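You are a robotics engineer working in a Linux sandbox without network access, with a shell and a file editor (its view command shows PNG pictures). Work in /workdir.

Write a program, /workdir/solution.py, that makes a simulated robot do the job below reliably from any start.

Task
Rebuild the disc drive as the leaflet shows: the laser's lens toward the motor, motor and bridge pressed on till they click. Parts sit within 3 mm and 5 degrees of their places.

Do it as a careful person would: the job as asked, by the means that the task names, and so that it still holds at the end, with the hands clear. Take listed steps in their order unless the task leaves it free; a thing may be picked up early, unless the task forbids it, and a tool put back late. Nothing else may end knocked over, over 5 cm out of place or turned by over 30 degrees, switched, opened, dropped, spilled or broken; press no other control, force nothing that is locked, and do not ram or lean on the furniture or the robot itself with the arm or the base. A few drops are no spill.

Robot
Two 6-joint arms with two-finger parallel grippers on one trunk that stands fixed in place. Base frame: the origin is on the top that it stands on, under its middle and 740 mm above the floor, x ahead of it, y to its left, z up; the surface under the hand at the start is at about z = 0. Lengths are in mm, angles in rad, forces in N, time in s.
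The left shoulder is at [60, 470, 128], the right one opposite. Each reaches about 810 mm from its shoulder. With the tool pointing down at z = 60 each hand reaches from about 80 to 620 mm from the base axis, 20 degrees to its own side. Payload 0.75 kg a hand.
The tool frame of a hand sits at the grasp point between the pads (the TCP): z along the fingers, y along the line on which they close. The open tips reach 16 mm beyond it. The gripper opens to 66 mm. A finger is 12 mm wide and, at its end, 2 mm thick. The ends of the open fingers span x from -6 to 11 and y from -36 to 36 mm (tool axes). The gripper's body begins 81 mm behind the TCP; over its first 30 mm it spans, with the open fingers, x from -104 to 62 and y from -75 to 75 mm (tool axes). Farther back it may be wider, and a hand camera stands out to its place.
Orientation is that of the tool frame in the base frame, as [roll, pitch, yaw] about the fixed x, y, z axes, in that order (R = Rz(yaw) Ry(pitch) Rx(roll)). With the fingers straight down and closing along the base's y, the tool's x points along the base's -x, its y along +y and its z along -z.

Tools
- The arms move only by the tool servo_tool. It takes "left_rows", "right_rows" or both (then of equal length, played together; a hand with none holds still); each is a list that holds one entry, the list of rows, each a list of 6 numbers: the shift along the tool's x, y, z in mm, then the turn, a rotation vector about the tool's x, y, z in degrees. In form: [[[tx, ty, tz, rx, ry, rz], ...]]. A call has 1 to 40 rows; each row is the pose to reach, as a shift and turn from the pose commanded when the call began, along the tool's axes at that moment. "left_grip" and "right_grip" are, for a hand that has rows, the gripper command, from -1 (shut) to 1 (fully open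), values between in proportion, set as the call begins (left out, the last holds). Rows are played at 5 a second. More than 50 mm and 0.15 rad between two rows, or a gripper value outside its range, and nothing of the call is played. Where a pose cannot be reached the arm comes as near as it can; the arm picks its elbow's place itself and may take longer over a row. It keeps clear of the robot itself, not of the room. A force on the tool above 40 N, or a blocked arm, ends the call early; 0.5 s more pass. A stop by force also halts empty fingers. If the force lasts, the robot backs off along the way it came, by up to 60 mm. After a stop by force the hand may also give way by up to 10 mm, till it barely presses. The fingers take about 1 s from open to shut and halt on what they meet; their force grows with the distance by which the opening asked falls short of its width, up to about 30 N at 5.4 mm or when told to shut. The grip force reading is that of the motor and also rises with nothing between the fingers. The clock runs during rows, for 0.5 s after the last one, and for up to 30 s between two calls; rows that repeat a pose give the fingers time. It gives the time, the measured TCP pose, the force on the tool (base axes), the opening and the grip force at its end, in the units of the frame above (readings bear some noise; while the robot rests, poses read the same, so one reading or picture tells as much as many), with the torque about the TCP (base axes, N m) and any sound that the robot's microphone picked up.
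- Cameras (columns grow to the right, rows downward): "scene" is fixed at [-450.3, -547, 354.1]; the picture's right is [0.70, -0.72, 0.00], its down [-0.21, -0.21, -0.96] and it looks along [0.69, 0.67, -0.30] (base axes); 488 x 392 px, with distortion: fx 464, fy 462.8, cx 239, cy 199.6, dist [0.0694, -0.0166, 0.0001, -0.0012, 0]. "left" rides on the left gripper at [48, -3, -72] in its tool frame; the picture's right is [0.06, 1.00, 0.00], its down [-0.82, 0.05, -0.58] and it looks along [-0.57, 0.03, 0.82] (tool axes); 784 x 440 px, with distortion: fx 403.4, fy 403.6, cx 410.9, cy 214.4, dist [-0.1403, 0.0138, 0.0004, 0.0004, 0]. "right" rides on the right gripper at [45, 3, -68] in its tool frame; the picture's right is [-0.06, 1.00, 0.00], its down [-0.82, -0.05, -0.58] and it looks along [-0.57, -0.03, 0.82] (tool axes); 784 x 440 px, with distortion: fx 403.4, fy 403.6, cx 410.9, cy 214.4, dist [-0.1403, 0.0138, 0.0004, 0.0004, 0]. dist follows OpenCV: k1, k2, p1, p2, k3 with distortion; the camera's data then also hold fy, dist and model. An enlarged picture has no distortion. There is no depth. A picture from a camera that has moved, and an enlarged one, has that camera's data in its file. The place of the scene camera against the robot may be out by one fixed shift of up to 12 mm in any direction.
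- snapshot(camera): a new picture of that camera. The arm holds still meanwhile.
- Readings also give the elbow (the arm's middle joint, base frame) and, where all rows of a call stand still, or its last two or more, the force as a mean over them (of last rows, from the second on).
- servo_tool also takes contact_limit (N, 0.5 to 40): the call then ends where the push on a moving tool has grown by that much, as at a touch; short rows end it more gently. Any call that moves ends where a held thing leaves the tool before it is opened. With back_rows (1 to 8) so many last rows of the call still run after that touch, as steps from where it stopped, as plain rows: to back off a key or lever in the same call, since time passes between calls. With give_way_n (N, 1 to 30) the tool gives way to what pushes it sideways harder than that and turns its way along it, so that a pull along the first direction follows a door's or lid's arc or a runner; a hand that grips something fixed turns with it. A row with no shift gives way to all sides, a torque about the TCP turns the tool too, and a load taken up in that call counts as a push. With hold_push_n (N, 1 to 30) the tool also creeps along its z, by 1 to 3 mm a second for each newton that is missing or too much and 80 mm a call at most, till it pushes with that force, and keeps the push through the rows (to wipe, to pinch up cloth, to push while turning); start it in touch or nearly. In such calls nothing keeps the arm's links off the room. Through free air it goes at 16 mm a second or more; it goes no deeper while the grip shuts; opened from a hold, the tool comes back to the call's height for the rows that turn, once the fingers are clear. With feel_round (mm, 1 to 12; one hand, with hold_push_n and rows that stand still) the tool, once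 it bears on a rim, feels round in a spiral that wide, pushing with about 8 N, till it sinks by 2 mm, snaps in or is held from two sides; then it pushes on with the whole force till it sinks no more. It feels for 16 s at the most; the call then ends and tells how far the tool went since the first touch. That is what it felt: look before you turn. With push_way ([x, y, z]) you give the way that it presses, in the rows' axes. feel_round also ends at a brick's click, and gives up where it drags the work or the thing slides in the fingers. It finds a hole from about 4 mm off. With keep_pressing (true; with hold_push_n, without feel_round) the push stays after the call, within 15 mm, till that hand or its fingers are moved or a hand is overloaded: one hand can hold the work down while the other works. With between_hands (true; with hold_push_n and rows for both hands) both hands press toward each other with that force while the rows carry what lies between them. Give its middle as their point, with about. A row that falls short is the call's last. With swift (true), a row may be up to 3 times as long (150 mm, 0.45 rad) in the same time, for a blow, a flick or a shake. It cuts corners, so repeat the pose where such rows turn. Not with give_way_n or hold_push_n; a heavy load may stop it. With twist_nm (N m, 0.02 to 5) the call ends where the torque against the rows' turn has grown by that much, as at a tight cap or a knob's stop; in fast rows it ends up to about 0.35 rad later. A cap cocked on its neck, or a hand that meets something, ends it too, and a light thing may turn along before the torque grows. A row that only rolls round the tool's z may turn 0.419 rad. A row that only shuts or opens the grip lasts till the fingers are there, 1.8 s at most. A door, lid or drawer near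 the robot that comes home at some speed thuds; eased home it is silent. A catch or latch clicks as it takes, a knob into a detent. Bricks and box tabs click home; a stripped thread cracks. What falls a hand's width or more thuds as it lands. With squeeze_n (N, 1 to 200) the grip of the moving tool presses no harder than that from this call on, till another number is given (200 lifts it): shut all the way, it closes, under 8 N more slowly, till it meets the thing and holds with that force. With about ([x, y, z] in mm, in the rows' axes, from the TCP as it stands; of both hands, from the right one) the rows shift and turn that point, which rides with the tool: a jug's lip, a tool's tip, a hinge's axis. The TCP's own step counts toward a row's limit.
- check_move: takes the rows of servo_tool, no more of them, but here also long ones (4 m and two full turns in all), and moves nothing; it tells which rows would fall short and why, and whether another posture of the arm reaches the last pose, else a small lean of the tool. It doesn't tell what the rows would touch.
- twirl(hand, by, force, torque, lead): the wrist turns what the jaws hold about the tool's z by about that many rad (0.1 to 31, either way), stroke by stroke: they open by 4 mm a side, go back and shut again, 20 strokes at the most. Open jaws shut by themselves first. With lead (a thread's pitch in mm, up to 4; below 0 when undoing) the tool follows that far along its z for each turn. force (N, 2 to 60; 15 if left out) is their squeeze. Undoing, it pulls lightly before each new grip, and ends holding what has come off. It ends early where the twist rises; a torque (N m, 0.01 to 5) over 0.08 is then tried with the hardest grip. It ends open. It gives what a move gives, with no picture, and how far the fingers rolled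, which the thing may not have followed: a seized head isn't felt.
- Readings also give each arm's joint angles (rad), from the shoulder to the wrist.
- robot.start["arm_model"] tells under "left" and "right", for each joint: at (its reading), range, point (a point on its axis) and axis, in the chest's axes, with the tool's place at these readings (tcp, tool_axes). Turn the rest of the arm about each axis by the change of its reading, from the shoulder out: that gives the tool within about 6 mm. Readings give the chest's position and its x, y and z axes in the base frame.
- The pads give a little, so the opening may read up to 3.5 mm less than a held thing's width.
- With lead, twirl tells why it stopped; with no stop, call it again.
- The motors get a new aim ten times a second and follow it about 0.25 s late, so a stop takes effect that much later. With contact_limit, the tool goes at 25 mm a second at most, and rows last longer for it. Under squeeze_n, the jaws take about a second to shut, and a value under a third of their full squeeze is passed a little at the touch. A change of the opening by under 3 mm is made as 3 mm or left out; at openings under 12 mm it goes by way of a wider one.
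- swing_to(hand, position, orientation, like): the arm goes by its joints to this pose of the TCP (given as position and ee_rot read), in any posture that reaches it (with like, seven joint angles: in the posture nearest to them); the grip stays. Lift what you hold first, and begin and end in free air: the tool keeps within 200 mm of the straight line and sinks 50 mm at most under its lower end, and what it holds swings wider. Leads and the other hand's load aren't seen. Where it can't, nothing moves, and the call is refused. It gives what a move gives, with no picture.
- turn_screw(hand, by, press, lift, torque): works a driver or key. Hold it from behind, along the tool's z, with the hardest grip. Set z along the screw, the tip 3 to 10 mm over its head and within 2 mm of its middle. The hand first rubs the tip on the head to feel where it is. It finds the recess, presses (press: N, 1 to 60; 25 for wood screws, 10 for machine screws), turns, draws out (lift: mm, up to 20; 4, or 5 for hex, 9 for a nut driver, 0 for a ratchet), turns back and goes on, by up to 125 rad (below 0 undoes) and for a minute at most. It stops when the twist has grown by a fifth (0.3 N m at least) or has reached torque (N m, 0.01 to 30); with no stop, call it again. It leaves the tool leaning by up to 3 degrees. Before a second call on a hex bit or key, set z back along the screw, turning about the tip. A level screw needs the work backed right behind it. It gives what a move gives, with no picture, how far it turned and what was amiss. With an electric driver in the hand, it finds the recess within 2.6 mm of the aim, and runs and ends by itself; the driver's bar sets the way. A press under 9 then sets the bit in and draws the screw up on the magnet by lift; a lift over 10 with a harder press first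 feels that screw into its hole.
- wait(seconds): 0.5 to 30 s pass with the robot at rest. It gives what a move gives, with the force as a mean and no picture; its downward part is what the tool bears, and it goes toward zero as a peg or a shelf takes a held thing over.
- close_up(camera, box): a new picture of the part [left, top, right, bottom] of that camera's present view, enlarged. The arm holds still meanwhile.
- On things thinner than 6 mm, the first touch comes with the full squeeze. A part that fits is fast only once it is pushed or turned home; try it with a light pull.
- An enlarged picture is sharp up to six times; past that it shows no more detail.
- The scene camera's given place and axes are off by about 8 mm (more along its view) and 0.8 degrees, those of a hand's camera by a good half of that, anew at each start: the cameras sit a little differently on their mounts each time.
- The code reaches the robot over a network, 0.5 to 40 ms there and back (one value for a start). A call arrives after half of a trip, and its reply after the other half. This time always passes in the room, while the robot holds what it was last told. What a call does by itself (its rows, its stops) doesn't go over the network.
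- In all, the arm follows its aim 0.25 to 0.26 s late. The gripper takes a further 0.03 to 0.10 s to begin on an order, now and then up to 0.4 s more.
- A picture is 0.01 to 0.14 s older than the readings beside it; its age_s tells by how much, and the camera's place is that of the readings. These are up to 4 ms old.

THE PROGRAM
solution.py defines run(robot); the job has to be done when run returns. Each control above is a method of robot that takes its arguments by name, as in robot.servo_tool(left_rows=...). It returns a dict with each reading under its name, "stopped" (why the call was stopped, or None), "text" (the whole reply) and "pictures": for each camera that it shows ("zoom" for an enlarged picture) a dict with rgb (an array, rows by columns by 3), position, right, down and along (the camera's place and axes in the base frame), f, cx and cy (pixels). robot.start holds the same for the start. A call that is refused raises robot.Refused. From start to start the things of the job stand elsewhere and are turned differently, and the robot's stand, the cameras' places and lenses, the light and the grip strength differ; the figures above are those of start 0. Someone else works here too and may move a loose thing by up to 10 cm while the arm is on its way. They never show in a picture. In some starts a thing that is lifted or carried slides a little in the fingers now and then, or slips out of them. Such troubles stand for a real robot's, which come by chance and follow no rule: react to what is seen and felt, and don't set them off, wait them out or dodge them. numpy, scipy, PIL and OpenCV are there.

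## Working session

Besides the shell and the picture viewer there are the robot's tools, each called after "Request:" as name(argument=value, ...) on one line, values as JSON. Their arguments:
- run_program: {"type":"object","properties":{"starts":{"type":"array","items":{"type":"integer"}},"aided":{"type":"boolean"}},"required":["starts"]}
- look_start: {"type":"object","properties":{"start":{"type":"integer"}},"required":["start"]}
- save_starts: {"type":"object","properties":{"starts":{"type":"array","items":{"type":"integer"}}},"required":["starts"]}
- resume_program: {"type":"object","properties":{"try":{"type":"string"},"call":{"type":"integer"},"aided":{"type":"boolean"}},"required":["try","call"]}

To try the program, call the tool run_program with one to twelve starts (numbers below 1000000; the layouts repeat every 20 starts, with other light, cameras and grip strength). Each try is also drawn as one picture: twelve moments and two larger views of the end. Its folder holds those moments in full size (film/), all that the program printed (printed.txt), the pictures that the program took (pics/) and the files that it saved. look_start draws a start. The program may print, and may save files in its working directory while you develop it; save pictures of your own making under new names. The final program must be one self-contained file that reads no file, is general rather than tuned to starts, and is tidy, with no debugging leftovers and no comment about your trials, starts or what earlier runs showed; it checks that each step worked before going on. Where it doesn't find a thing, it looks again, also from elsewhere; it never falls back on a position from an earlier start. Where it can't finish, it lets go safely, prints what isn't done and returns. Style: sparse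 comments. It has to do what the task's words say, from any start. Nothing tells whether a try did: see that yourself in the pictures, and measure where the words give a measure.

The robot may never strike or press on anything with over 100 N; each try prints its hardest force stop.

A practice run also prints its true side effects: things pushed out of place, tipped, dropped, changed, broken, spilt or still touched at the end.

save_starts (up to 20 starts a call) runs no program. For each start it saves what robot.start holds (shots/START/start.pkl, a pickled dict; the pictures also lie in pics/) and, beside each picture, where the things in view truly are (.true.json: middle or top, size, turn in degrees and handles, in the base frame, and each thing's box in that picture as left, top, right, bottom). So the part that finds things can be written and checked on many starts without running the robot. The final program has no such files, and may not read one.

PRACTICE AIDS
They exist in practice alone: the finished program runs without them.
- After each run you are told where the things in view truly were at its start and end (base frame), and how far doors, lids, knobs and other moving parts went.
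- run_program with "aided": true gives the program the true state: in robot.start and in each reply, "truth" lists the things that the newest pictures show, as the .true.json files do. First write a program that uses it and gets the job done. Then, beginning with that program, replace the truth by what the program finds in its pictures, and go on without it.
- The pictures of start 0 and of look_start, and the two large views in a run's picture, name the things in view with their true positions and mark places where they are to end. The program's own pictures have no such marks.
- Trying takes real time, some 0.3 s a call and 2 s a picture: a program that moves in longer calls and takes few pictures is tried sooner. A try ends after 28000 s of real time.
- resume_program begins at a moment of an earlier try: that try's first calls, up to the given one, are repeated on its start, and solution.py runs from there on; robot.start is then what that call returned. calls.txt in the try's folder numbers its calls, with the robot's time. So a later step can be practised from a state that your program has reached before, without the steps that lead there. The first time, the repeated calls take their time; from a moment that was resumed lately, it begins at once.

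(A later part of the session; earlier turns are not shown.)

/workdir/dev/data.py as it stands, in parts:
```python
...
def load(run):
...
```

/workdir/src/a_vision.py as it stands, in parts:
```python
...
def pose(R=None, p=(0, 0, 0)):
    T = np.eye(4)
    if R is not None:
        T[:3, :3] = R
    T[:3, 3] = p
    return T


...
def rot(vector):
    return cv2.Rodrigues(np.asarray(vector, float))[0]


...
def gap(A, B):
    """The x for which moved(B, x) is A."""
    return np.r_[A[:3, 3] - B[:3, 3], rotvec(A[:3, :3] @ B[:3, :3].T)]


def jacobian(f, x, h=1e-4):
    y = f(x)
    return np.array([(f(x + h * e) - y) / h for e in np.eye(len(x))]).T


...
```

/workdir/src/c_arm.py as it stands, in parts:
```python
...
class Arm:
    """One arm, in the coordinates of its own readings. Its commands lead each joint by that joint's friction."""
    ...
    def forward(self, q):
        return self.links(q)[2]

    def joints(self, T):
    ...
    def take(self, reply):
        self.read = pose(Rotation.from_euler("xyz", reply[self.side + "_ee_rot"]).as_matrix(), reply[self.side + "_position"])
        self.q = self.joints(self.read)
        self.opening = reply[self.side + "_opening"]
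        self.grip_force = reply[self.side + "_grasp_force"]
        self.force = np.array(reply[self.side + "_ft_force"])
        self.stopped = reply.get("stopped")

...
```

```bash
cd /workdir && cat src/d_hand.py src/e_world.py
```

```text
from b_parts import *
from c_arm import *

# ---------------------------------------------------------------- hands and their cameras

TIP = np.array([2.8, 0.0, 16.0])
MODEL_NOISE = np.linalg.inv(belief(0.6, 0.2))


class Trouble(Exception):
    """A step that did not work."""


def note(*words):  #dev
    print(len(globals().get("LOG", ())) - 1, *words)  #dev


def finger_edges(opening):
    lines = []
    for s in SIDES:
        inner, outer, far, near_root, far_root = [(x, s * (opening / 2 + y), z) for x, y, z in (
            (7.64, 0.09, 16), (7.64, 1.65, 16), (-2.06, -0.13, 15.5), (13.66, 14.66, -14), (-20.14, 4.94, -34))]
        lines += [(outer, near_root), (inner, far), (far, far_root), (inner, outer)]
    return Shape(lines=lines, step=1.0)


def hand_solids(opening, stroke=0.0):
    """A finger over its closing stroke, its root, the camera and the body, as half spaces n . (x, |y|, z) <= d."""
    def box(x0, x1, y0, y1, z0, z1):
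        return [(-1, 0, 0, -x0), (1, 0, 0, x1), (0, -1, 0, -y0), (0, 1, 0, y1), (0, 0, -1, -z0), (0, 0, 1, z1)]
    w = opening / 2
    finger = [(0, 0, 1, 16), (0, 0, -1, 81), (0, -1, -0.1, stroke - w - 1.5), (0, 1, 0.434, w + 8.6), (1, 0, 0.2, 10.9), (-1, 0, 0.365, 7.9)]
    planes = np.array([finger, box(-35, 24.5, w + 3.5, w + 25, -81, -42.5), box(25, 80, -27, 27, -100, -56),
                       box(-104, 62, -75, 75, -150, -81)], float)
    return planes / np.linalg.norm(planes[..., :3], axis=-1, keepdims=True)


class View:
    """A picture with the camera's and the tool's pose in the bench frame."""

    def __init__(self, picture, camera, tool):
        self.picture, self.camera, self.tool = picture, camera, tool
        self.back = inv(camera)
        self.anchored = False

    def shows(self, P, margin=3):
        return self.picture.shows(apply(self.back, P).reshape(-1, 3), margin)

    def occluders(self, things):
        return [(thing.kind.shape, self.back @ thing.T, 0.6) for thing in things]


class Hand(Arm):
    """An arm in the bench frame. What it sees of the bench calibrates its joints; its fingers calibrate its camera."""

    def __init__(self, robot, side):
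        super().__init__(robot, side)
        first = Picture(robot.start["pictures"][side])
        self.given_mount = self.mount = inv(self.read) @ first.given
        self.finger_fits = []
        u, v = np.meshgrid(np.arange(1.5, first.width, 4), np.arange(1.5, first.height, 4))
        self.rays = first.rays(np.dstack([u, v])).reshape(*u.shape, 3)
        self.cast, self.last_picture = first.cast, first
        # The bench's pose, the joints' offsets, the tool's offset, and the give of shoulder and elbow.
        self.expected = np.r_[275.0, np.zeros(19)]
        self.spread = np.r_[90, 90, 4, np.radians([0.3, 0.3, 2] + [2.2] * 6), [1.5] * 3, np.radians([0.5] * 3 + [0.8] * 2)]
        self.x, self.covariance = self.expected.copy(), np.diag(self.spread ** 2)
        self.sightings = []
        self.anchor, self.residual = np.eye(4), np.zeros(6)

    def offsets(self, q, x):
        return x[6:12] + np.r_[0, x[18:] * levers(q), 0, 0, 0]

    def model(self, q, x):
        return inv(moved(np.eye(4), x[:6])) @ self.forward(q + self.offsets(q, x)) @ moved(np.eye(4), x[12:18]) @ self.mount

    def local(self, camera):
        """What the last sighting showed beyond the model; it holds only nearby."""
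        return self.residual * np.exp(-np.sum((gap(camera, self.anchor) * [1, 1, 1, 150, 150, 150]) ** 2) / 150 ** 2)

    def camera(self):
        C = self.model(self.q, self.x)
        return moved(C, self.local(C))

    def tool(self):
        return self.camera() @ inv(self.mount)

    def from_base(self):
        return inv(moved(np.eye(4), self.x[:6]))

    def posture(self, T):
        """The joint readings at which the tool is at T, or None if it can't get there."""
        C = T @ self.mount
        C = moved(C, -self.local(C))
        wanted = moved(np.eye(4), self.x[:6]) @ C @ inv(moved(np.eye(4), self.x[12:18]) @ self.mount)
        true = self.joints(wanted)
        q = true - self.offsets(true - self.offsets(true, self.x), self.x)
        return q if true[2] > 0.3 and (q > LOWEST).all() and (q < HIGHEST).all() else None

    def reading(self, T):
        q = self.posture(T)
        if q is None:
            raise Trouble("a pose is out of reach")
        return self.forward(q)

    def doubt(self):
        """The covariance of the camera's pose."""
        C = self.model(self.q, self.x)
        J = jacobian(lambda x: gap(self.model(self.q, x), C), self.x)
        return 2 * J @ self.covariance @ J.T + MODEL_NOISE

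    def viewpoint(self, target, R, distance, above=16.0):
        """The tool pose with orientation R that shows the target so many degrees above the picture's middle."""
        ray = np.array([0, -np.sin(np.radians(above)), np.cos(np.radians(above))])
        return pose(R, target - R @ apply(self.mount, ray * distance))

    def look(self, things=(), holding=None):
        """Takes a picture; things may hide the bench, and so may the held (kind, pose in the tool frame)."""
        picture = Picture(self.robot.snapshot(camera=self.side)["pictures"][self.side])
        self.read = picture.given @ inv(self.given_mount)
        self.q = self.joints(self.read)
        if len(self.finger_fits) < 3 and self.opening > 60:
            self._find_fingers(picture)
        picture.covered = self._cover(picture)
        picture.balance(self.cast)
        self.cast, self.last_picture = picture.cast, picture
        others = [(thing.kind.shape, inv(self.camera()) @ thing.T, 1.0) for thing in things]
        if holding:
            others.append((holding[0].shape, inv(self.mount) @ holding[1], 1.5))
        anchored = self._find_bench(picture, others)
        view = View(picture, self.camera(), self.tool())
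        view.anchored = anchored
        return view

    def _find_fingers(self, picture):
        edges, guess, prior = finger_edges(self.opening), inv(self.given_mount), belief(6, 0.3)
        starts = [inv(self.mount)] if self.finger_fits else [
            locate(picture, edges, moved(guess, np.r_[0, 0, d, 0, 0, 0]), prior, 50, tries=2).T for d in (-12, -6, 0, 6, 12)]
        fit = max((refine(picture, edges, T, guess, prior, scales=(10, 6, 4, 2.5, 1.8)) for T in starts), key=lambda f: f.score)
        note("fingers", self.side, round(fit.score, 2), inv(fit.T)[:3, 3].round(2))  #dev
        if fit.score > 0.72:
            self.finger_fits.append((fit.score, gap(inv(fit.T), self.given_mount)))
            scores, shifts = zip(*self.finger_fits)
            self.mount = moved(self.given_mount, np.average(shifts, 0, np.array(scores) ** 12))

    def _cover(self, picture):
        covered = np.zeros(self.rays.shape[:2], bool)
        for s in SIDES:
            eye, d = self.mount[:3, 3] * [1, s, 1], self.rays @ self.mount[:3, :3].T * [1, s, 1]
            for planes in hand_solids(self.opening)[:2]:
                rate = d @ planes[:, :3].T
                t = (planes[:, 3] - planes[:, :3] @ eye) / rate
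                covered |= np.where(rate < 0, t, 0).max(-1) < np.where(rate > 0, t, np.inf).min(-1)
        covered = cv2.resize(np.uint8(covered), (picture.width, picture.height), interpolation=cv2.INTER_NEAREST)
        return cv2.dilate(covered, np.ones((9, 9))) > 0

    def _find_bench(self, picture, others):
        guess = inv(self.camera())
        A = jacobian(lambda x: gap(inv(moved(inv(guess), x)), guess), np.zeros(6))
        doubt = A @ self.doubt() @ A.T
        prior = np.linalg.inv(doubt)
        shift = np.sqrt(np.trace(doubt[:2, :2]))
        pixels = shift * picture.f / max(guess[2, 3], 150)
        if pixels > 22 and picture.shows(apply(guess, CHASSIS.cloud)).mean() < 0.3:
            return False
        if pixels > 22:
            fit = self._search_chassis(picture, guess, min(2.5 * shift, 170))
            if fit.score > 0.45:
                fit = refine(picture, BENCH, fit.T, guess, prior / 4, others, (3, 1.8))
        elif pixels > 2:
            fit = locate(picture, BENCH, guess, prior, min(3 * pixels, 45), others, tries=2)
        else:
            fit = refine(picture, BENCH, guess, guess, prior, others)
        note("bench", self.side, round(pixels, 1), round(fit.score, 2), fit.count, gap(inv(fit.T), inv(guess))[:3].round(1))  #dev
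        if fit.score < 0.45 or fit.count < 60:
            return False
        A = jacobian(lambda x: gap(inv(moved(inv(fit.T), x)), fit.T), np.zeros(6))
        H = A.T @ fit.information @ A
        self.sightings.append((self.q, inv(fit.T), H @ np.linalg.inv(np.eye(6) + MODEL_NOISE @ H)))
        self._calibrate()
        self.anchor = self.model(self.q, self.x)
        self.residual = gap(inv(fit.T), self.anchor)
        return True

    def _search_chassis(self, picture, guess, reach):
        starts = [guess]
        for reach in (reach, 12):
            middle = starts[0]
            poses = [middle @ pose(spin(a)) for a in (-9, -4.5, 0, 4.5, 9)]
            poses = [moved(T, np.r_[T[:3, 3] * k, 0, 0, 0]) for T in poses for k in (0, -0.07, 0.07)]
            starts = [T for _, T in match(picture, CHASSIS, poses, reach)[:3]]
        fits = [locate(picture, CHASSIS, T, belief(20, 5), 14, tries=1) for T in starts]
        return max((refine(picture, CHASSIS, f.T, f.T, belief(20, 5), scales=(8, 5, 3, 1.8)) for f in fits), key=lambda f: f.score)

    def _calibrate(self):
        for _ in range(4 if len(self.sightings) < 5 else 1):
            H = np.diag(self.spread ** -2.0)
            g = H @ (self.x - self.expected)
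            for q, seen, W in self.sightings[:6] + self.sightings[6:][-30:]:
                miss = gap(self.model(q, self.x), seen)
                J = jacobian(lambda x: gap(self.model(q, x), seen), self.x)
                if len(self.sightings) > 4:
                    W = W / (1 + miss @ W @ miss / 40)
                H += J.T @ W @ J
                g += J.T @ W @ miss
            self.covariance = np.linalg.inv(H)
            self.x = self.x - self.covariance @ g
from d_hand import *

# ---------------------------------------------------------------- finding things

AREA = (-320, 230, -490, 430)
LEAFLET_FOOT, LEAFLET_SLOPE, LEAFLET_HEIGHT = 170.0, 193 / 265, 265.0


class Thing:
    def __init__(self, kind, T, quality=0.0):
        self.kind, self.T, self.quality = kind, T, quality
        self.seat = None

    def middle(self):
        return apply(self.T, self.kind.shape.centre)

    def cloud(self):
        return apply(self.T, self.kind.shape.cloud)


def levelled(kind, T):
    """For a round part, the same pose with its y axis level; the right way up if both ends are alike."""
    if kind is DAMPER and T[2, 2] < 0:
        T = T @ pose(rot([np.pi, 0, 0]), 2 * kind.shape.centre)
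    if kind.period == 0 and tilt(T) > 3:
        T = T @ pose(about_z(np.arctan2(T[2, 1], T[2, 0])))
    return T


def rests(kind, upright):
    """Orientations in which a part may be found."""
    if upright:
        return [spin(a) for a in ([0] if kind.round else range(0, 360, 10 if kind.large else 15))]
    if kind.large:
        return [spin(a) @ rot(np.radians(v)) for a in range(0, 360, 10) for v in ((12, 0, 0), (-12, 0, 0), (0, 8, 0), (0, -8, 0))]
    tipped = lambda way, angle: spin(way) @ about_y(np.radians(angle))
    if kind.round:
        angles = (30, 90) if kind is DAMPER else (18, 36, 65, 90, 125)
        return [tipped(w, a) for a in angles for w in range(0, 360, 20)] + [tipped(0, 180)]
    return ([tipped(w, 24) @ spin(a) for w in range(0, 360, 60) for a in range(0, 360, 20)] + [tipped(w, 180) for w in range(0, 360, 20)]
            + [tipped(w, 90) @ spin(a) for w in range(0, 360, 20) for a in range(0, 360, 90)])


class World:
    """What is known of the things on the bench."""

    def __init__(self):
        self.things = []
        self.leaflet_ys = np.arange(-300.0, 301, 15)

    def others(self, thing):
        return [t for t in self.things if t is not thing]

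    def ground(self, P, without=None):
        """The height of the table, the fixture or a fitted part under each point."""
        above = np.c_[np.reshape(P, (-1, 3))[:, :2], np.full(np.size(P) // 3, 200.0)]
        drop = np.minimum(BENCH.cast(above, -UP)[1], 200)
        for thing in self.others(without):
            if thing.seat:
                drop = np.minimum(drop, thing.kind.shape.cast(apply(inv(thing.T), above), -thing.T[2, :3])[1])
        return 200 - drop

    def leaflet(self):
        z, y = np.meshgrid(np.arange(0, LEAFLET_HEIGHT + 1, 15), self.leaflet_ys)
        return np.c_[LEAFLET_FOOT + LEAFLET_SLOPE * z.ravel(), y.ravel(), z.ravel()]

    def trim_leaflet(self, view):
        """The leaflet does not stand where the table shows behind its foot."""
        y, z = np.meshgrid(self.leaflet_ys, [15, 25, 35.0])
        green = view.picture.paints(apply(view.back, np.dstack([LEAFLET_FOOT + LEAFLET_SLOPE * z, y, z])))[..., TABLE]
        self.leaflet_ys = self.leaflet_ys[(green.min(0) < 0.7) | (np.abs(self.leaflet_ys) < 120)]

    def spots(self, view, kind, inside):
        """Places in the picture that have about a part's colours and size, the likeliest first."""
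        cell, level = 2.5, 10 + kind.shape.centre[2]
        if not hasattr(view, "plan"):
            x, y = np.meshgrid(np.arange(*AREA[:2], cell), np.arange(*AREA[2:], cell), indexing="ij")
            view.floor = np.dstack([x, y, np.full_like(x, 15)])
            view.plan = view.picture.paints(apply(view.back, view.floor))
        paints = np.unique(kind.shape.paint)
        blob = np.zeros(view.plan.shape[:2], np.float32)
        for group, size in [(paints, kind.size)] + [([p], kind.size / 2) for p in paints if p == ORANGE]:
            seen = np.minimum(view.plan[..., group].sum(-1), 1).astype(np.float32)
            inner, outer = (cv2.GaussianBlur(seen, (0, 0), k * size / cell) for k in (0.45, 1.5))
            blob = np.maximum(blob, inner - outer)
        peaks = (blob > 0.22) & (blob >= cv2.dilate(blob, np.ones((int(kind.size / cell) * 2 + 1,) * 2)))
        P = view.floor[peaks][np.argsort(-blob[peaks])]
        eye = view.camera[:3, 3]
        P = eye + (P - eye) * (level - eye[2]) / (15 - eye[2])
        on_leaflet = (P[:, 0] > LEAFLET_FOOT + 8) & (np.abs(P[:, 1:2] - self.leaflet_ys).min(1) < 10)
        in_chassis = (np.abs(P[:, :2]) < [88, 98]).all(1)
        return P[~on_leaflet & (inside | ~in_chassis) & (np.linalg.norm(P - eye, axis=1) < 520)]

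    def rested(self, view, kind, T, level):
        """T moved along the line of sight until the part lies on that level."""
        ray = apply(T, kind.shape.centre) - view.camera[:3, 3]
        return pose(T[:3, :3], T[:3, 3] + ray * (level - apply(T, kind.shape.cloud)[:, 2].min()) / ray[2])

    def judge(self, view, kind, T, prior, others, scales=(9, 5, 3, 1.8)):
        """Fits a part from a guess (bench frame). Its quality counts both edges and colours."""
        guess, prior = view.back @ T, turned(prior, view.back)
        phases = np.arange(0, kind.period, 4) if 0 < kind.period < 90 else [0]
        fit = max((refine(view.picture, kind.shape, G, G, prior, others, scales) for G in (guess @ pose(spin(a)) for a in phases)),
                  key=lambda f: f.score)
        if fit.count < 20:
            return Thing(kind, T)
        thing = Thing(kind, levelled(kind, view.camera @ fit.T))
        thing.edges, thing.colours = fit.score, max(match(view.picture, kind.shape, [fit.T], 0)[0][0], 0)
        thing.quality = thing.edges * np.sqrt(thing.colours)
        return thing

    def recognise(self, view, kind, spot, reach, without=None):
        """The part of that kind that best explains the picture within reach of the spot."""
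        others = view.occluders(t for t in self.others(without) if t.seat) + [(CHASSIS, view.back, -1.0)]
        best = Thing(kind, pose(p=spot))
        for upright in (True, False):
            poses = [view.back @ pose(R, spot - R @ kind.shape.centre) for R in rests(kind, upright)]
            ranked = [(s, T) for s, T in match(view.picture, kind.shape, poses, reach) if s > 0.2]
            for k, (_, T) in enumerate(ranked[:(1 if kind.round else 3) if upright else 4]):
                if kind.large:
                    T = match(view.picture, kind.shape, [T @ pose(spin(a)) for a in range(-6, 7, 2)], 8)[0][1]
                T = view.camera @ T
                around = apply(T, kind.shape.centre) + kind.size * np.array([[0, 0, 0], [1, 0, 0], [-1, 0, 0], [0, 1, 0], [0, -1, 0]])
                levels = np.unique(self.ground(around, without).round())[:3]
                for level in np.r_[levels, [16] * kind.large] if upright else levels[:1]:
                    prior = belief([6, 6, 1.2], [1, 1, 10]) if upright else belief([6, 6, 4], 15)
                    thing = self.judge(view, kind, self.rested(view, kind, T, level), prior, others)
                    thing.quality -= 0.04 * (not upright)
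                    best = max(best, thing, key=lambda t: t.quality)
            if best.quality > 0.72:
                break
        return best

    def notice(self, view, kinds, inside=False):
        """Adds the loose parts of these kinds that the picture shows."""
        self.trim_leaflet(view)
        for kind in kinds:
            for spot in self.spots(view, kind, inside)[:kind.count + 4]:
                if any(t.quality > 0.6 and self.covers(t, spot) for t in self.things):
                    continue
                thing = self.recognise(view, kind, spot, 45 if kind.large else 8)
                if thing.quality > 0.3: note("  spot", kind.name, spot.round(), describe(thing))  #dev
                if thing.quality > 0.38:
                    self.add(thing)

    @staticmethod
    def covers(thing, point):
        local = np.abs(apply(inv(thing.T), point) - thing.kind.shape.centre)
        return (local < np.ptp(thing.kind.shape.cloud, axis=0) / 2 + 5).all()

    def add(self, thing):
        rivals = [t for t in self.things if self.covers(t, thing.middle()) or self.covers(thing, t.middle())]
        rivals = [t for t in rivals if not t.seat or t.kind is thing.kind]
        if any(t.seat or t.quality >= thing.quality for t in rivals):
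            return
        self.things = [t for t in self.things if t not in rivals] + [thing]
        same = sorted((t for t in self.things if t.kind is thing.kind), key=lambda t: (not t.seat, -t.quality))
        self.things = [t for t in self.things if t not in same[thing.kind.count:]]

    def missing(self, least=0.5):
        return [k for k in KINDS if sum(t.kind is k and (t.quality > least or bool(t.seat)) for t in self.things) < k.count]


def describe(t):  #dev
    return "%s yaw %.1f tilt %.1f q %.2f (e %.2f c %.2f)" % (t.T[:3, 3].round(1), np.degrees(np.arctan2(t.T[1, 0], t.T[0, 0])), tilt(t.T), t.quality, getattr(t, "edges", 0), getattr(t, "colours", 0))  #dev
```

```bash
cd /workdir && for f in dev/build.py dev/logged.py dev/replay.py dev/t_see.py dev/t_see2.py dev/data.py dev/mont.py dev/bundle.py; do echo "== $f"; cat $f; done; cat shots/3/pics/000_scene.true.json | head -c 3000
```

```text
== dev/build.py
"""build.py [final] files... : joins the modules into solution.py"""
import sys,re
args=sys.argv[1:]; final=args[0]=='final'; args=args[final:]
out=[]
for f in args:
    s=open(f).read()
    s=re.sub(r'^from [a-z]_\w+ import \*\n+','',s,flags=re.M)
    if final: s=re.sub(r'^.*#dev$\n','',s,flags=re.M)
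    out.append(s.strip('\n'))
s='\n\n\n'.join(out)+'\n'
if not final: s+=open('/workdir/dev/logged.py').read()
open('/workdir/solution.py','w').write(s); compile(s,'solution.py','exec'); print(len(s.splitlines()),'lines')
== dev/logged.py


import pickle as _pickle, time as _time, traceback as _tb
class _Logged:
    def __init__(s,robot):
        s._r=robot; s.start=robot.start; s.Refused=robot.Refused; s._log=[('start',{},s._slim(robot.start))]; s._n=0
    def _slim(s,r):
        d={k:v for k,v in r.items() if k!='pictures'}
        d['pictures']={c:{k:v for k,v in p.items() if k!='rgb'} for c,p in r.get('pictures',{}).items()}
        return d
    def __getattr__(s,name):
        def f(**kw):
            r=getattr(s._r,name)(**kw); s._log.append((name,kw,s._slim(r))); return r
        return f
NOTES=[]
_run=run
def run(robot):
    robot=_Logged(robot); t0=_time.time(); c0=_time.process_time()
    global LOG; LOG=robot._log
    try: _run(robot)
    except Exception: print(_tb.format_exc()[-1500:])
    finally:
        _pickle.dump(robot._log,open('log.pkl','wb')); _pickle.dump(NOTES,open('notes.pkl','wb'))
        print('calls',len(robot._log),'pics',sum(n in('snapshot','close_up') for n,_,_ in robot._log),'real',round(_time.time()-t0),'cpu',round(_time.process_time()-c0),'began',round(t0)%100000)
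== dev/replay.py
from bundle import *
import time, pickle
from d_hand import *
class Fake:
    def __init__(s,run):
        import glob
        s.log,s.P=load(run); s.start=dict(s.log[0][2]); d=glob.glob(f'/workdir/runs/{run}*')[0]
        s.start['pictures']={c:{**p,'rgb':cv2.imread(f'{d}/pics/000_{c}.png')[:,:,::-1].copy()} for c,p in s.start['pictures'].items()}
    def at(s,n,hand):
        s.n=n; hand.take(s.P[n]['read'])
    def snapshot(s,camera):
        p=s.P[s.n]; return {'pictures':{camera:{**p,'rgb':cv2.imread(p['file'])[:,:,::-1].copy()}}}
if __name__=='__main__':
    F=Fake('004'); H={h:Hand(F,h) for h in('left','right')}
    for n in [31,19,29]+list(range(34,70))+[118,122,129]+list(range(70,117)):
        if n not in F.P or F.P[n]['zoom']: continue
        h=H[F.P[n]['hand']]; F.at(n,h); t=time.time(); v=h.look(); print('   pic',n,round(time.time()-t,2),'s',v.picture.cast,np.sqrt(np.diag(h.doubt()))[:3])
    for h in H.values(): print(h.x[:3],np.degrees(h.x[3:12]),h.x[12:15],np.degrees(h.x[15:]))
== dev/t_see.py
from replay import *
from e_world import *
import d_hand
d_hand.note=lambda *a:None
F=Fake('004'); H={h:Hand(F,h) for h in('left','right')}; W=World()
for n in [31,19,29,3,13,37,47,58,68,118,122,129,73,89,111]:
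    h=H[F.P[n]['hand']]; F.at(n,h); v=h.look(); t=time.time(); W.things=[]; W.notice(v,[BRIDGE,DECK,SMALL_GEAR,DAMPER,LARGE_GEAR,CLAMP,LASER,MOTOR]); print('pic',n,round(time.time()-t,2),'s')
print(W.leaflet_ys[[0,-1]],len(W.leaflet_ys))
== dev/t_see2.py
from replay import *
from e_world import *
import d_hand
d_hand.note=lambda *a:None
F=Fake('004'); H={h:Hand(F,h) for h in('left','right')}; W=World(); ims=[]
for n,k,p in [(31,0,0),(19,0,0),(29,0,0),(37,LARGE_GEAR,(17,-149,8)),(40,LARGE_GEAR,(17,-149,8)),(118,0,0),(122,0,0),(129,0,0),(73,DECK,(-50,230,16)),(75,DECK,(-50,230,16)),(79,DECK,(-50,230,16)),(84,DECK,(-50,230,16)),(92,BRIDGE,(85,220,16)),(97,BRIDGE,(85,220,16)),(111,CLAMP,(-105,170,8))]:
    h=H[F.P[n]['hand']]; F.at(n,h); v=h.look([Thing(DECK,pose(p=(-50,230,16))),Thing(BRIDGE,pose(p=(85,220,16)))])
    if k:
        t=W.judge(v,k,pose(p=p),belief([6,6,1.5],[1,1,10]),[]); print(n,v.anchored,describe(t))
        im=draw(v.picture,k.shape,v.back@t.T,s=3 if k.size<20 else 2,crop=8); ims.append(im[:520,:520])
mont(ims,3,'../view/a.png')
== dev/data.py
import pickle,glob,json,cv2,numpy as np,os
from scipy.spatial.transform import Rotation as Rot
def load(run):
    d=glob.glob(f'/workdir/runs/{run}*')[0]
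    log=pickle.load(open(d+'/log.pkl','rb'))
    files=sorted(glob.glob(d+'/pics/*.png'))
    files=[f for f in files if not os.path.basename(f).startswith('000_')]
    out={}; last=log[0][2]; k=0; cam=None
    for i,(name,kw,r) in enumerate(log):
        if 'left_position' in r: last=r
        if name in('snapshot','close_up'):
            f=files[k]; k+=1
            p=dict(list(r['pictures'].values())[0]); p['file']=f; p['hand']=kw['camera']; p['read']=last; p['call']=i; p['zoom']=name=='close_up'
            out[int(os.path.basename(f).split('_')[0])]=p
    return log,out
def rgb(p):
    if 'rgb' not in p: p['rgb']=cv2.imread(p['file'])[:,:,::-1].copy()
    return p['rgb']
def Tof(p):
    T=np.eye(4); T[:3,:3]=Rot.from_matrix(np.array([p['right'],p['down'],p['along']]).T).as_matrix(); T[:3,3]=p['position']; return T
def Kof(p):
    return np.array([[p['f'],0,p['cx']],[0,p.get('fy',p['f']),p['cy']],[0,0,1.]]),np.array(p.get('dist',np.zeros(5)),float)
def rectify(p,T,z,x0,x1,y0,y1,s):
    K,D=Kof(p)
    xs=np.arange(x1,x0,-1/s); ys=np.arange(y1,y0,-1/s)
    X,Y=np.meshgrid(xs,ys,indexing='ij')
    P=np.stack([X,Y,np.full_like(X,z)],-1).reshape(-1,3)
    Pc=(P-T[:3,3])@T[:3,:3]
    uv=cv2.projectPoints(Pc,np.zeros(3),np.zeros(3),K,D)[0].reshape(*X.shape,2).astype(np.float32)
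    im=cv2.remap(rgb(p)[:,:,::-1],uv[...,0],uv[...,1],cv2.INTER_CUBIC)
    for x in range(int(np.ceil(x0/10))*10,int(x1)+1,10):
        v=int((x1-x)*s); cv2.line(im,(0,v),(12,v),(0,255,255),1); cv2.putText(im,str(x),(14,v+4),0,0.35,(0,0,255),1)
        for y in range(int(np.ceil(y0/10))*10,int(y1)+1,10): cv2.circle(im,(int((y1-y)*s),v),1,(0,0,255),-1)
    for y in range(int(np.ceil(y0/10))*10,int(y1)+1,10):
        u=int((y1-y)*s); cv2.line(im,(u,0),(u,12),(0,255,255),1); cv2.putText(im,str(y),(u-10,24),0,0.35,(0,0,255),1)
    return im
def pnp(p,P,uv):
    K,D=Kof(p); T0=np.linalg.inv(Tof(p))
    ok,r,t=cv2.solvePnP(np.array(P,float),np.array(uv,float),K,D,flags=cv2.SOLVEPNP_SQPNP)
    ok,r,t=cv2.solvePnP(np.array(P,float),np.array(uv,float),K,D,r,t,True)
    T=np.eye(4); T[:3,:3]=cv2.Rodrigues(r)[0]; T[:3,3]=t[:,0]
    e=cv2.projectPoints(np.array(P,float),r,t,K,D)[0][:,0]-uv
    return np.linalg.inv(T),e
== dev/mont.py
import sys,cv2,numpy as np
def mont(ims,cols,out,scale=1.0):
    h=max(i.shape[0] for i in ims); w=max(i.shape[1] for i in ims)
    ims=[cv2.copyMakeBorder(i,0,h-i.shape[0],0,w-i.shape[1],cv2.BORDER_CONSTANT) for i in ims]
    while len(ims)%cols: ims.append(ims[0]*0)
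    m=np.vstack([np.hstack(ims[i:i+cols]) for i in range(0,len(ims),cols)])
    if scale!=1: m=cv2.resize(m,None,fx=scale,fy=scale,interpolation=cv2.INTER_AREA)
    cv2.imwrite(out,m)
if __name__=='__main__':
    import glob
    run,cols,scale=sys.argv[1],int(sys.argv[2]),float(sys.argv[3])
    ims=[]
    for n in sys.argv[4:]:
        f=glob.glob(f'runs/{run}*/pics/{int(n):03d}_*.png')[0]
        im=cv2.imread(f); cv2.putText(im,n,(5,25),0,0.8,(0,255,255),2); ims.append(im)
    mont(ims,cols,'view/a.png',scale)
== dev/bundle.py
import sys; sys.path[:0]=['/workdir/dev','/workdir/src']
from data import load,rgb
from a_vision import *
from mont import mont
np.set_printoptions(precision=2,suppress=True,linewidth=170)
def pic(p):
    rgb(p); q=Picture(p)
    if not p['zoom']:
        m=np.zeros(q.covered.shape,np.uint8); dy=(-18,-25) if p['hand']=='right' else (0,0)
        if p['hand']=='right': polys=[[(0,270),(265,148),(283,195),(210,440),(0,440)],[(548,132),(784,225),(784,440),(635,440),(538,180)]]
        else: polys=[[(0,185),(282,110),(290,160),(200,440),(0,440)],[(530,124),(784,205),(784,440),(600,440),(520,165)]]
        for a in polys: cv2.fillPoly(m,[np.array(a)],1)
        q.covered=m>0
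    return q
def draw(q,shape,T,others=(),s=1,crop=None,im=None):
    if im is None:
        im=cv2.resize((255*(q.rgb[:,:,::-1]/255.)**0.7).astype(np.uint8),None,fx=s,fy=s,interpolation=cv2.INTER_CUBIC)
    o=Outline(q,shape,T,others)
    if len(o.P)<2: return im
    o.seek(T,3); r,w,J=o.misfit(T,1.8); uv,n=o.drawn(T)
    for (u,v),ww in zip(uv,w):
        cv2.circle(im,(int(((u+.5)*s-.5)*16),int(((v+.5)*s-.5)*16)),12,(0,255,0) if ww>0.3 else (0,0,255),-1,cv2.LINE_AA,4)
    if crop:
        a=np.maximum((uv.min(0)-crop)*s,0).astype(int); b=((uv.max(0)+crop)*s).astype(int); im=im[a[1]:b[1],a[0]:b[0]]
    return im
def bundle(make,th,free,views,scales=(4,3,2,1.8,1.8),pw=None,others=None):
    """views: list of [picture,T]"""
    th=dict(th); th0=dict(th); nf=len(free)
    for scale in scales:
        shp=make(th); alt=[make({**th,k:th[k]+0.002}) for k in free]
        for it in range(2):
          if it: shp=make(th); alt=[make({**th,k:th[k]+0.002}) for k in free]
          S=np.eye(nf)*0.5; g=0.5*np.array([th[k]-th0[k] for k in free]); keep=[]
          for i,v in enumerate(views):
            q,T=v[:2]; o=Outline(q,shp,T,v[2] if len(v)>2 else ()); o.seek(T,scale+2); r,w,J=o.misfit(T,scale); eye=inv(T)[:3,3]
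            Jt=np.zeros((len(r),nf))
            n0=len(shp.edges(eye)[0])
            for j,a in enumerate(alt):
                Pa=a.edges(eye)[0]
                if len(Pa)==n0: Jt[:,j]=(J[:,:3]*((Pa[o.index]-o.P)@T[:3,:3].T)).sum(1)/0.002
            A=J.T@(J*w[:,None])+belief(30,10 if pw is None else pw); B=J.T@(Jt*w[:,None]); b=J.T@(w*r); Ai=np.linalg.inv(A)
            S+=Jt.T@(Jt*w[:,None])-B.T@Ai@B; g+=Jt.T@(w*r)-B.T@Ai@b; keep.append((Ai,B,b,w.mean()))
          d=-np.linalg.solve(S,g) if nf else np.zeros(0)
          for k,x in zip(free,d): th[k]+=x
          for v,(Ai,B,b,_) in zip(views,keep): v[1]=moved(v[1],-Ai@(b+B@d))
    sd=np.sqrt(np.diag(np.linalg.inv(S))) if nf else []
    print('scores',np.array([k[3] for k in keep]))
    print(', '.join(f'{k}={th[k]:.2f}({s:.2f})' for k,s in zip(free,sd)))
    return th
{"time_s": 0.0, "things": [{"name": "rubber damper", "centre": [237.0, -231.0, 14.0], "size": [14.0, 14.0, 12.0], "yaw": 133.0, "tilt": 0, "foot_top_z": [8.0, 20.0], "box": [291, 194, 296, 199]}, {"name": "rubber damper", "centre": [441.0, -252.0, 7.0], "size": [14.0, 14.0, 12.0], "yaw": -79.0, "tilt": 90, "foot_top_z": [-3.0, 16.0]}, {"name": "rubber damper", "centre": [73.0, -256.0, 6.0], "size": [14.0, 14.0, 12.0], "yaw": -98.0, "tilt": 0, "foot_top_z": [0.0, 12.0], "box": [311, 239, 316, 245]}, {"name": "rubber damper", "centre": [165.0, -306.0, 14.0], "size": [14.0, 14.0, 12.0], "yaw": -69.0, "tilt": 0, "foot_top_z": [8.0, 20.0], "box": [319, 211, 324, 215]}, {"name": "laser deck", "centre": [225.0, 208.0, 22.0], "size": [56.0, 112.0, 11.0], "yaw": -90.0, "tilt": 0, "foot_top_z": [16.0, 27.0], "box": [156, 195, 176, 226]}, {"name": "laser block", "centre": [370.0, -347.0, 16.0], "size": [32.0, 22.0, 15.0], "yaw": 26.0, "tilt": 0, "foot_top_z":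 [8.0, 23.0], "box": [311, 159, 322, 168]}, {"name": "large gear", "centre": [292.0, -171.0, 17.0], "size": [36.0, 36.0, 17.0], "yaw": 79.0, "tilt": 0, "foot_top_z": [8.0, 25.0], "box": [269, 181, 280, 190]}, {"name": "small gear", "centre": [305.0, -359.0, 17.0], "size": [23.0, 23.0, 17.0], "yaw": 90.0, "tilt": 0, "foot_top_z": [8.0, 25.0], "box": [321, 174, 328, 181]}, {"name": "disc clamp", "centre": [170.0, 148.0, 19.0], "size": [30.0, 30.0, 21.0], "yaw": -2.0, "tilt": 0, "foot_top_z": [8.0, 29.0], "box": [180, 219, 190, 229]}, {"name": "spindle motor", "centre": [294.0, -288.0, 18.0], "size": [27.0, 27.0, 20.0], "yaw": -5.0, "tilt": 0, "foot_top_z": [8.0, 29.0], "box": [302, 177, 311, 186]}, {"name": "clamp bridge", "centre": [360.0, 198.0, 22.0], "size": [170.0, 40.0, 11.0], "yaw": -90.0, "tilt": 0, "foot_top_z": [16.0, 27.0], "box": [147, 170, 196, 184]}, {"name": "drive chassis", "centre": [275.0, -22.0, 34.0], "size": [170.0, 150.0, 51.0], "yaw": -90.0, "tilt": 0, "foot_top_z": [8.0, 59.0], "box": [209, 172, 261, 214]}, {"name": "drive board", "centre": [275.0, -22.0, 8.0], "size": [680.0, 300.0, 16.0], "yaw": -90.0, "tilt": 0, "foot_top_z": [0.0, 16.0], "box": [129, 153, 341, 244]}, {"name": "drive leaflet", "centre": [542.0, -22.0, 133.0], "size": [420.0, 193.0, 265.0], "yaw": -90.0, "tilt": 0, "foot_top_z": [0.0, 265.0], "box": [155, 60, 286, 161]}, {"name": "yellow cloth", "centre": [349.0, -513.0, 26.0], "corners": [[278.0, -568.0, 6.0], [382.0, -632.0, 14.0], [394.0, -437.0, 4.0], [341.0, -408.0, 1.0]], "top_z": 83.0, "own_corners": [[350.0, -531.0, 1.0], [341.0, -408.0, 1.0], [327.0, -593.0, 15.0], [370.0, -627.0, 1.0]], "lies_open": 0.2, "box": [333, 149, 391, 180]}]}
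```

View /workdir/start0/pics/000_scene.png

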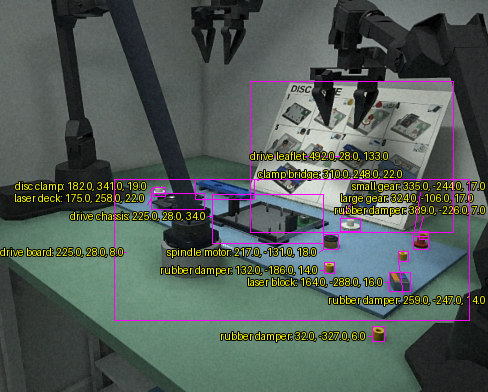

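```bash
cd /workdir && python3 dev/mont.py 004 2 1.0 31 19 37 75 && ls runs/004_start3/pics | wc -l && ls runs/007_start21 && cat runs/007_start21/calls.txt | head -20
```

```text
132
calls.txt
film
film.png
log.pkl
notes.pkl
pics
printed.txt
solution.py
1 2.8 s servo_tool
2 5.5 s servo_tool
3 6.6 s servo_tool
4 7.5 s servo_tool
5 8.4 s servo_tool
6 9.6 s servo_tool
7 10.7 s servo_tool
8 11.6 s servo_tool
9 13.3 s servo_tool
10 14.2 s servo_tool
11 15.1 s servo_tool
12 16.1 s servo_tool
13 17.2 s servo_tool
14 18.1 s servo_tool
15 19.0 s servo_tool
16 22.5 s servo_tool
17 23.5 s servo_tool
18 24.4 s servo_tool
19 25.5 s servo_tool
20 26.6 s servo_tool
```

View /workdir/view/a.png

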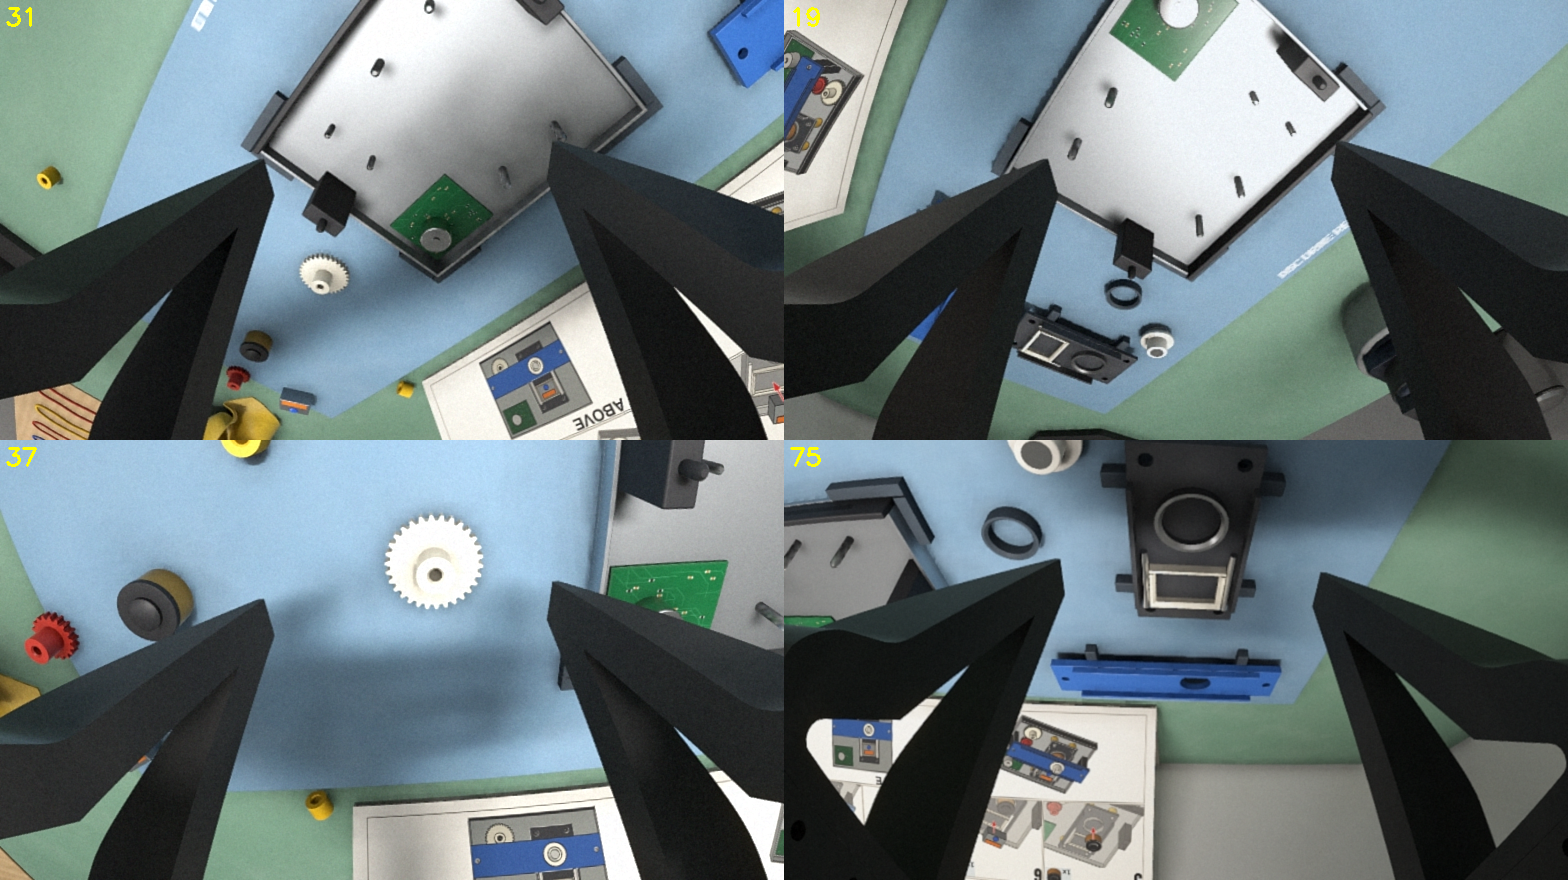

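```bash
cd /workdir/dev && cat lagfit.py && cat > stiff.py <<'E'
from bundle import *
from c_arm import *
import pickle,glob
for run in ['006_start3','006_start8','007_start21']:
    log=pickle.load(open(f'/workdir/runs/{run}/log.pkl','rb'))
    class R: start=log[0][2]
    for side in('left','right'):
        a=Arm(R,side); cmd=a.read.copy(); X=[];Y=[]
        for n,kw,r in log[1:]:
            if n!='servo_tool' or side+'_rows' not in kw: continue
            row=np.array(kw[side+'_rows'][0][-1]); cmd=cmd@pose(rot(np.radians(row[3:])),row[:3]); a.take(r)
            if r['stopped']: cmd=a.read.copy(); continue
            J=jacobian(lambda q:gap(a.forward(q),a.read),a.q); J[:3]/=1000
            tau=J.T@np.r_[r[side+'_ft_force'],r[side+'_ft_torque']]
            X.append(a.joints(cmd)-a.q); Y.append(tau)
        X,Y=np.array(X),np.array(Y)
        if len(X)<8: continue
        print(run,side,len(X),'K',np.array([np.polyfit(X[:,j],Y[:,j],1)[0] for j in range(6)]),'r',np.array([np.corrcoef(X[:,j],Y[:,j])[0,1] for j in range(6)]),'tau sd',Y.std(0))
print(log[5][2]['text'])
E
python3 stiff.py
```

```text
from kin import *
from c_arm import *
from scipy.optimize import least_squares
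def rows(run,h):
    log,P=load(run)
    class R: start=log[0][2]
    a=Arm(R,h); C=a.read; out=[]; qp=a.q; cp=a.q
    for name,kw,r in log[1:]:
        if h+'_rows' in kw:
            rs=kw[h+'_rows'][0]; Cs=[C]+[C@pose(rot(np.radians(np.array(d[3:]))),d[:3]) for d in rs]; C=Cs[-1]
            if r['stopped']: break
            Q=np.array([a.joints(c) for c in Cs]); q=a.joints(readT(r,h))
            mono=(np.diff(Q,axis=0)*np.sign(q-qp)>-1e-4).all(0)
            out.append((C,q,np.where(mono&(np.abs(q-qp)>3e-3),np.sign(q-qp),0),np.abs(q-qp).max())); qp=q
    return a,out
if __name__=='__main__':
  for run,h in(('004','right'),('004','left'),('006_start3','right'),('006_start8','right')):
    a,D=rows(run,h)
    def res(x):
        R=[]
        for C,q,w,big in D:
            e,wr,T=a.links(q); r=lambda p:np.hypot(*(p-a.shoulder)[:2])
            g=np.array([0,r(wr)/500,(r(wr)-r(e))/300,0,0,0])
            C2=pose(rot(x[3:6]/1000)@C[:3,:3],a.read[:3,3]+rot(x[3:6]/1000)@(C[:3,3]-a.read[:3,3])+x[:3])
            lag=(a.joints(C2)-q)*1000
            R.append(np.abs(w)*(lag-g*np.r_[0,x[6:8],0,0,0]-w*(x[8:14]+g*np.r_[0,x[14:16],0,0,0])))
        return np.array(R)
    s=least_squares(lambda x:np.r_[res(x).ravel(),x*.02],np.zeros(16),loss='soft_l1',f_scale=2)
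    R=res(s.x); W=np.array([d[2] for d in D])!=0; big=np.array([d[3] for d in D])>.05
    print(run,h,'D',s.x[:6],'sag',s.x[6:8],'half',s.x[8:14],s.x[14:16],'\n  rms big',np.sqrt((R[big]**2).sum(0)/W[big].sum(0)),'small',np.sqrt((R[~big]**2).sum(0)/(W[~big].sum(0)+1e-9)),'start off',rotvec(downward(0)@a.read[:3,:3].T)*1000)
006_start3 right 96 K [  -7.86  -20.41 -156.01   -3.83   37.99    0.31] r [-0.16 -0.39 -0.78 -0.25  0.24  0.08] tau sd [0.23 0.59 1.37 0.11 0.85 0.03]
006_start8 right 96 K [ -12.04   -1.81 -199.77    1.32    6.77   -0.53] r [-0.2  -0.04 -0.79  0.09  0.03 -0.12] tau sd [0.23 0.46 1.49 0.1  0.93 0.03]
007_start21 right 41 K [-16.7  -14.22 -78.49  -7.71  37.59  -0.52] r [-0.23 -0.27 -0.46 -0.28  0.25 -0.09] tau sd [0.19 0.66 1.08 0.09 0.82 0.02]
time_s: 8.4
left_position: [319.7, 250.9, 222.3]
left_ee_rot: [-3.134, 0.007, 2.796]
left_ft_force: [3.6, -3.3, 2.4]
left_ft_torque: [0.1, 0.05, -0.02]
left_opening: 65.9
left_grasp_force: 0.0
left_joint angles: [0.698, -0.072, 0.0, 1.674, 0.005, 1.531, 0.353]
left_elbow: [89.3, 445.2, 430.9]
right_position: [204.0, -231.8, 106.2]
right_ee_rot: [3.138, 0.004, -2.442]
right_ft_force: [-0.6, 0.2, 2.8]
right_ft_torque: [-0.13, 0.1, -0.06]
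right_opening: 65.9
right_grasp_force: 0.1
right_joint angles: [1.025, -0.176, 0.0, 2.187, 0.003, 1.127, 0.323]
right_elbow: [63.3, -465.0, 434.1]
right joints allow a turn about the tool's z of: [2.618, -3.316]
chest position: [-0.1, -0.1, 127.9]
chest axes: [[1.0, 0.0, 0.0], [0.0, 1.0, 0.0], [0.0, 0.0, 1.0]]
```

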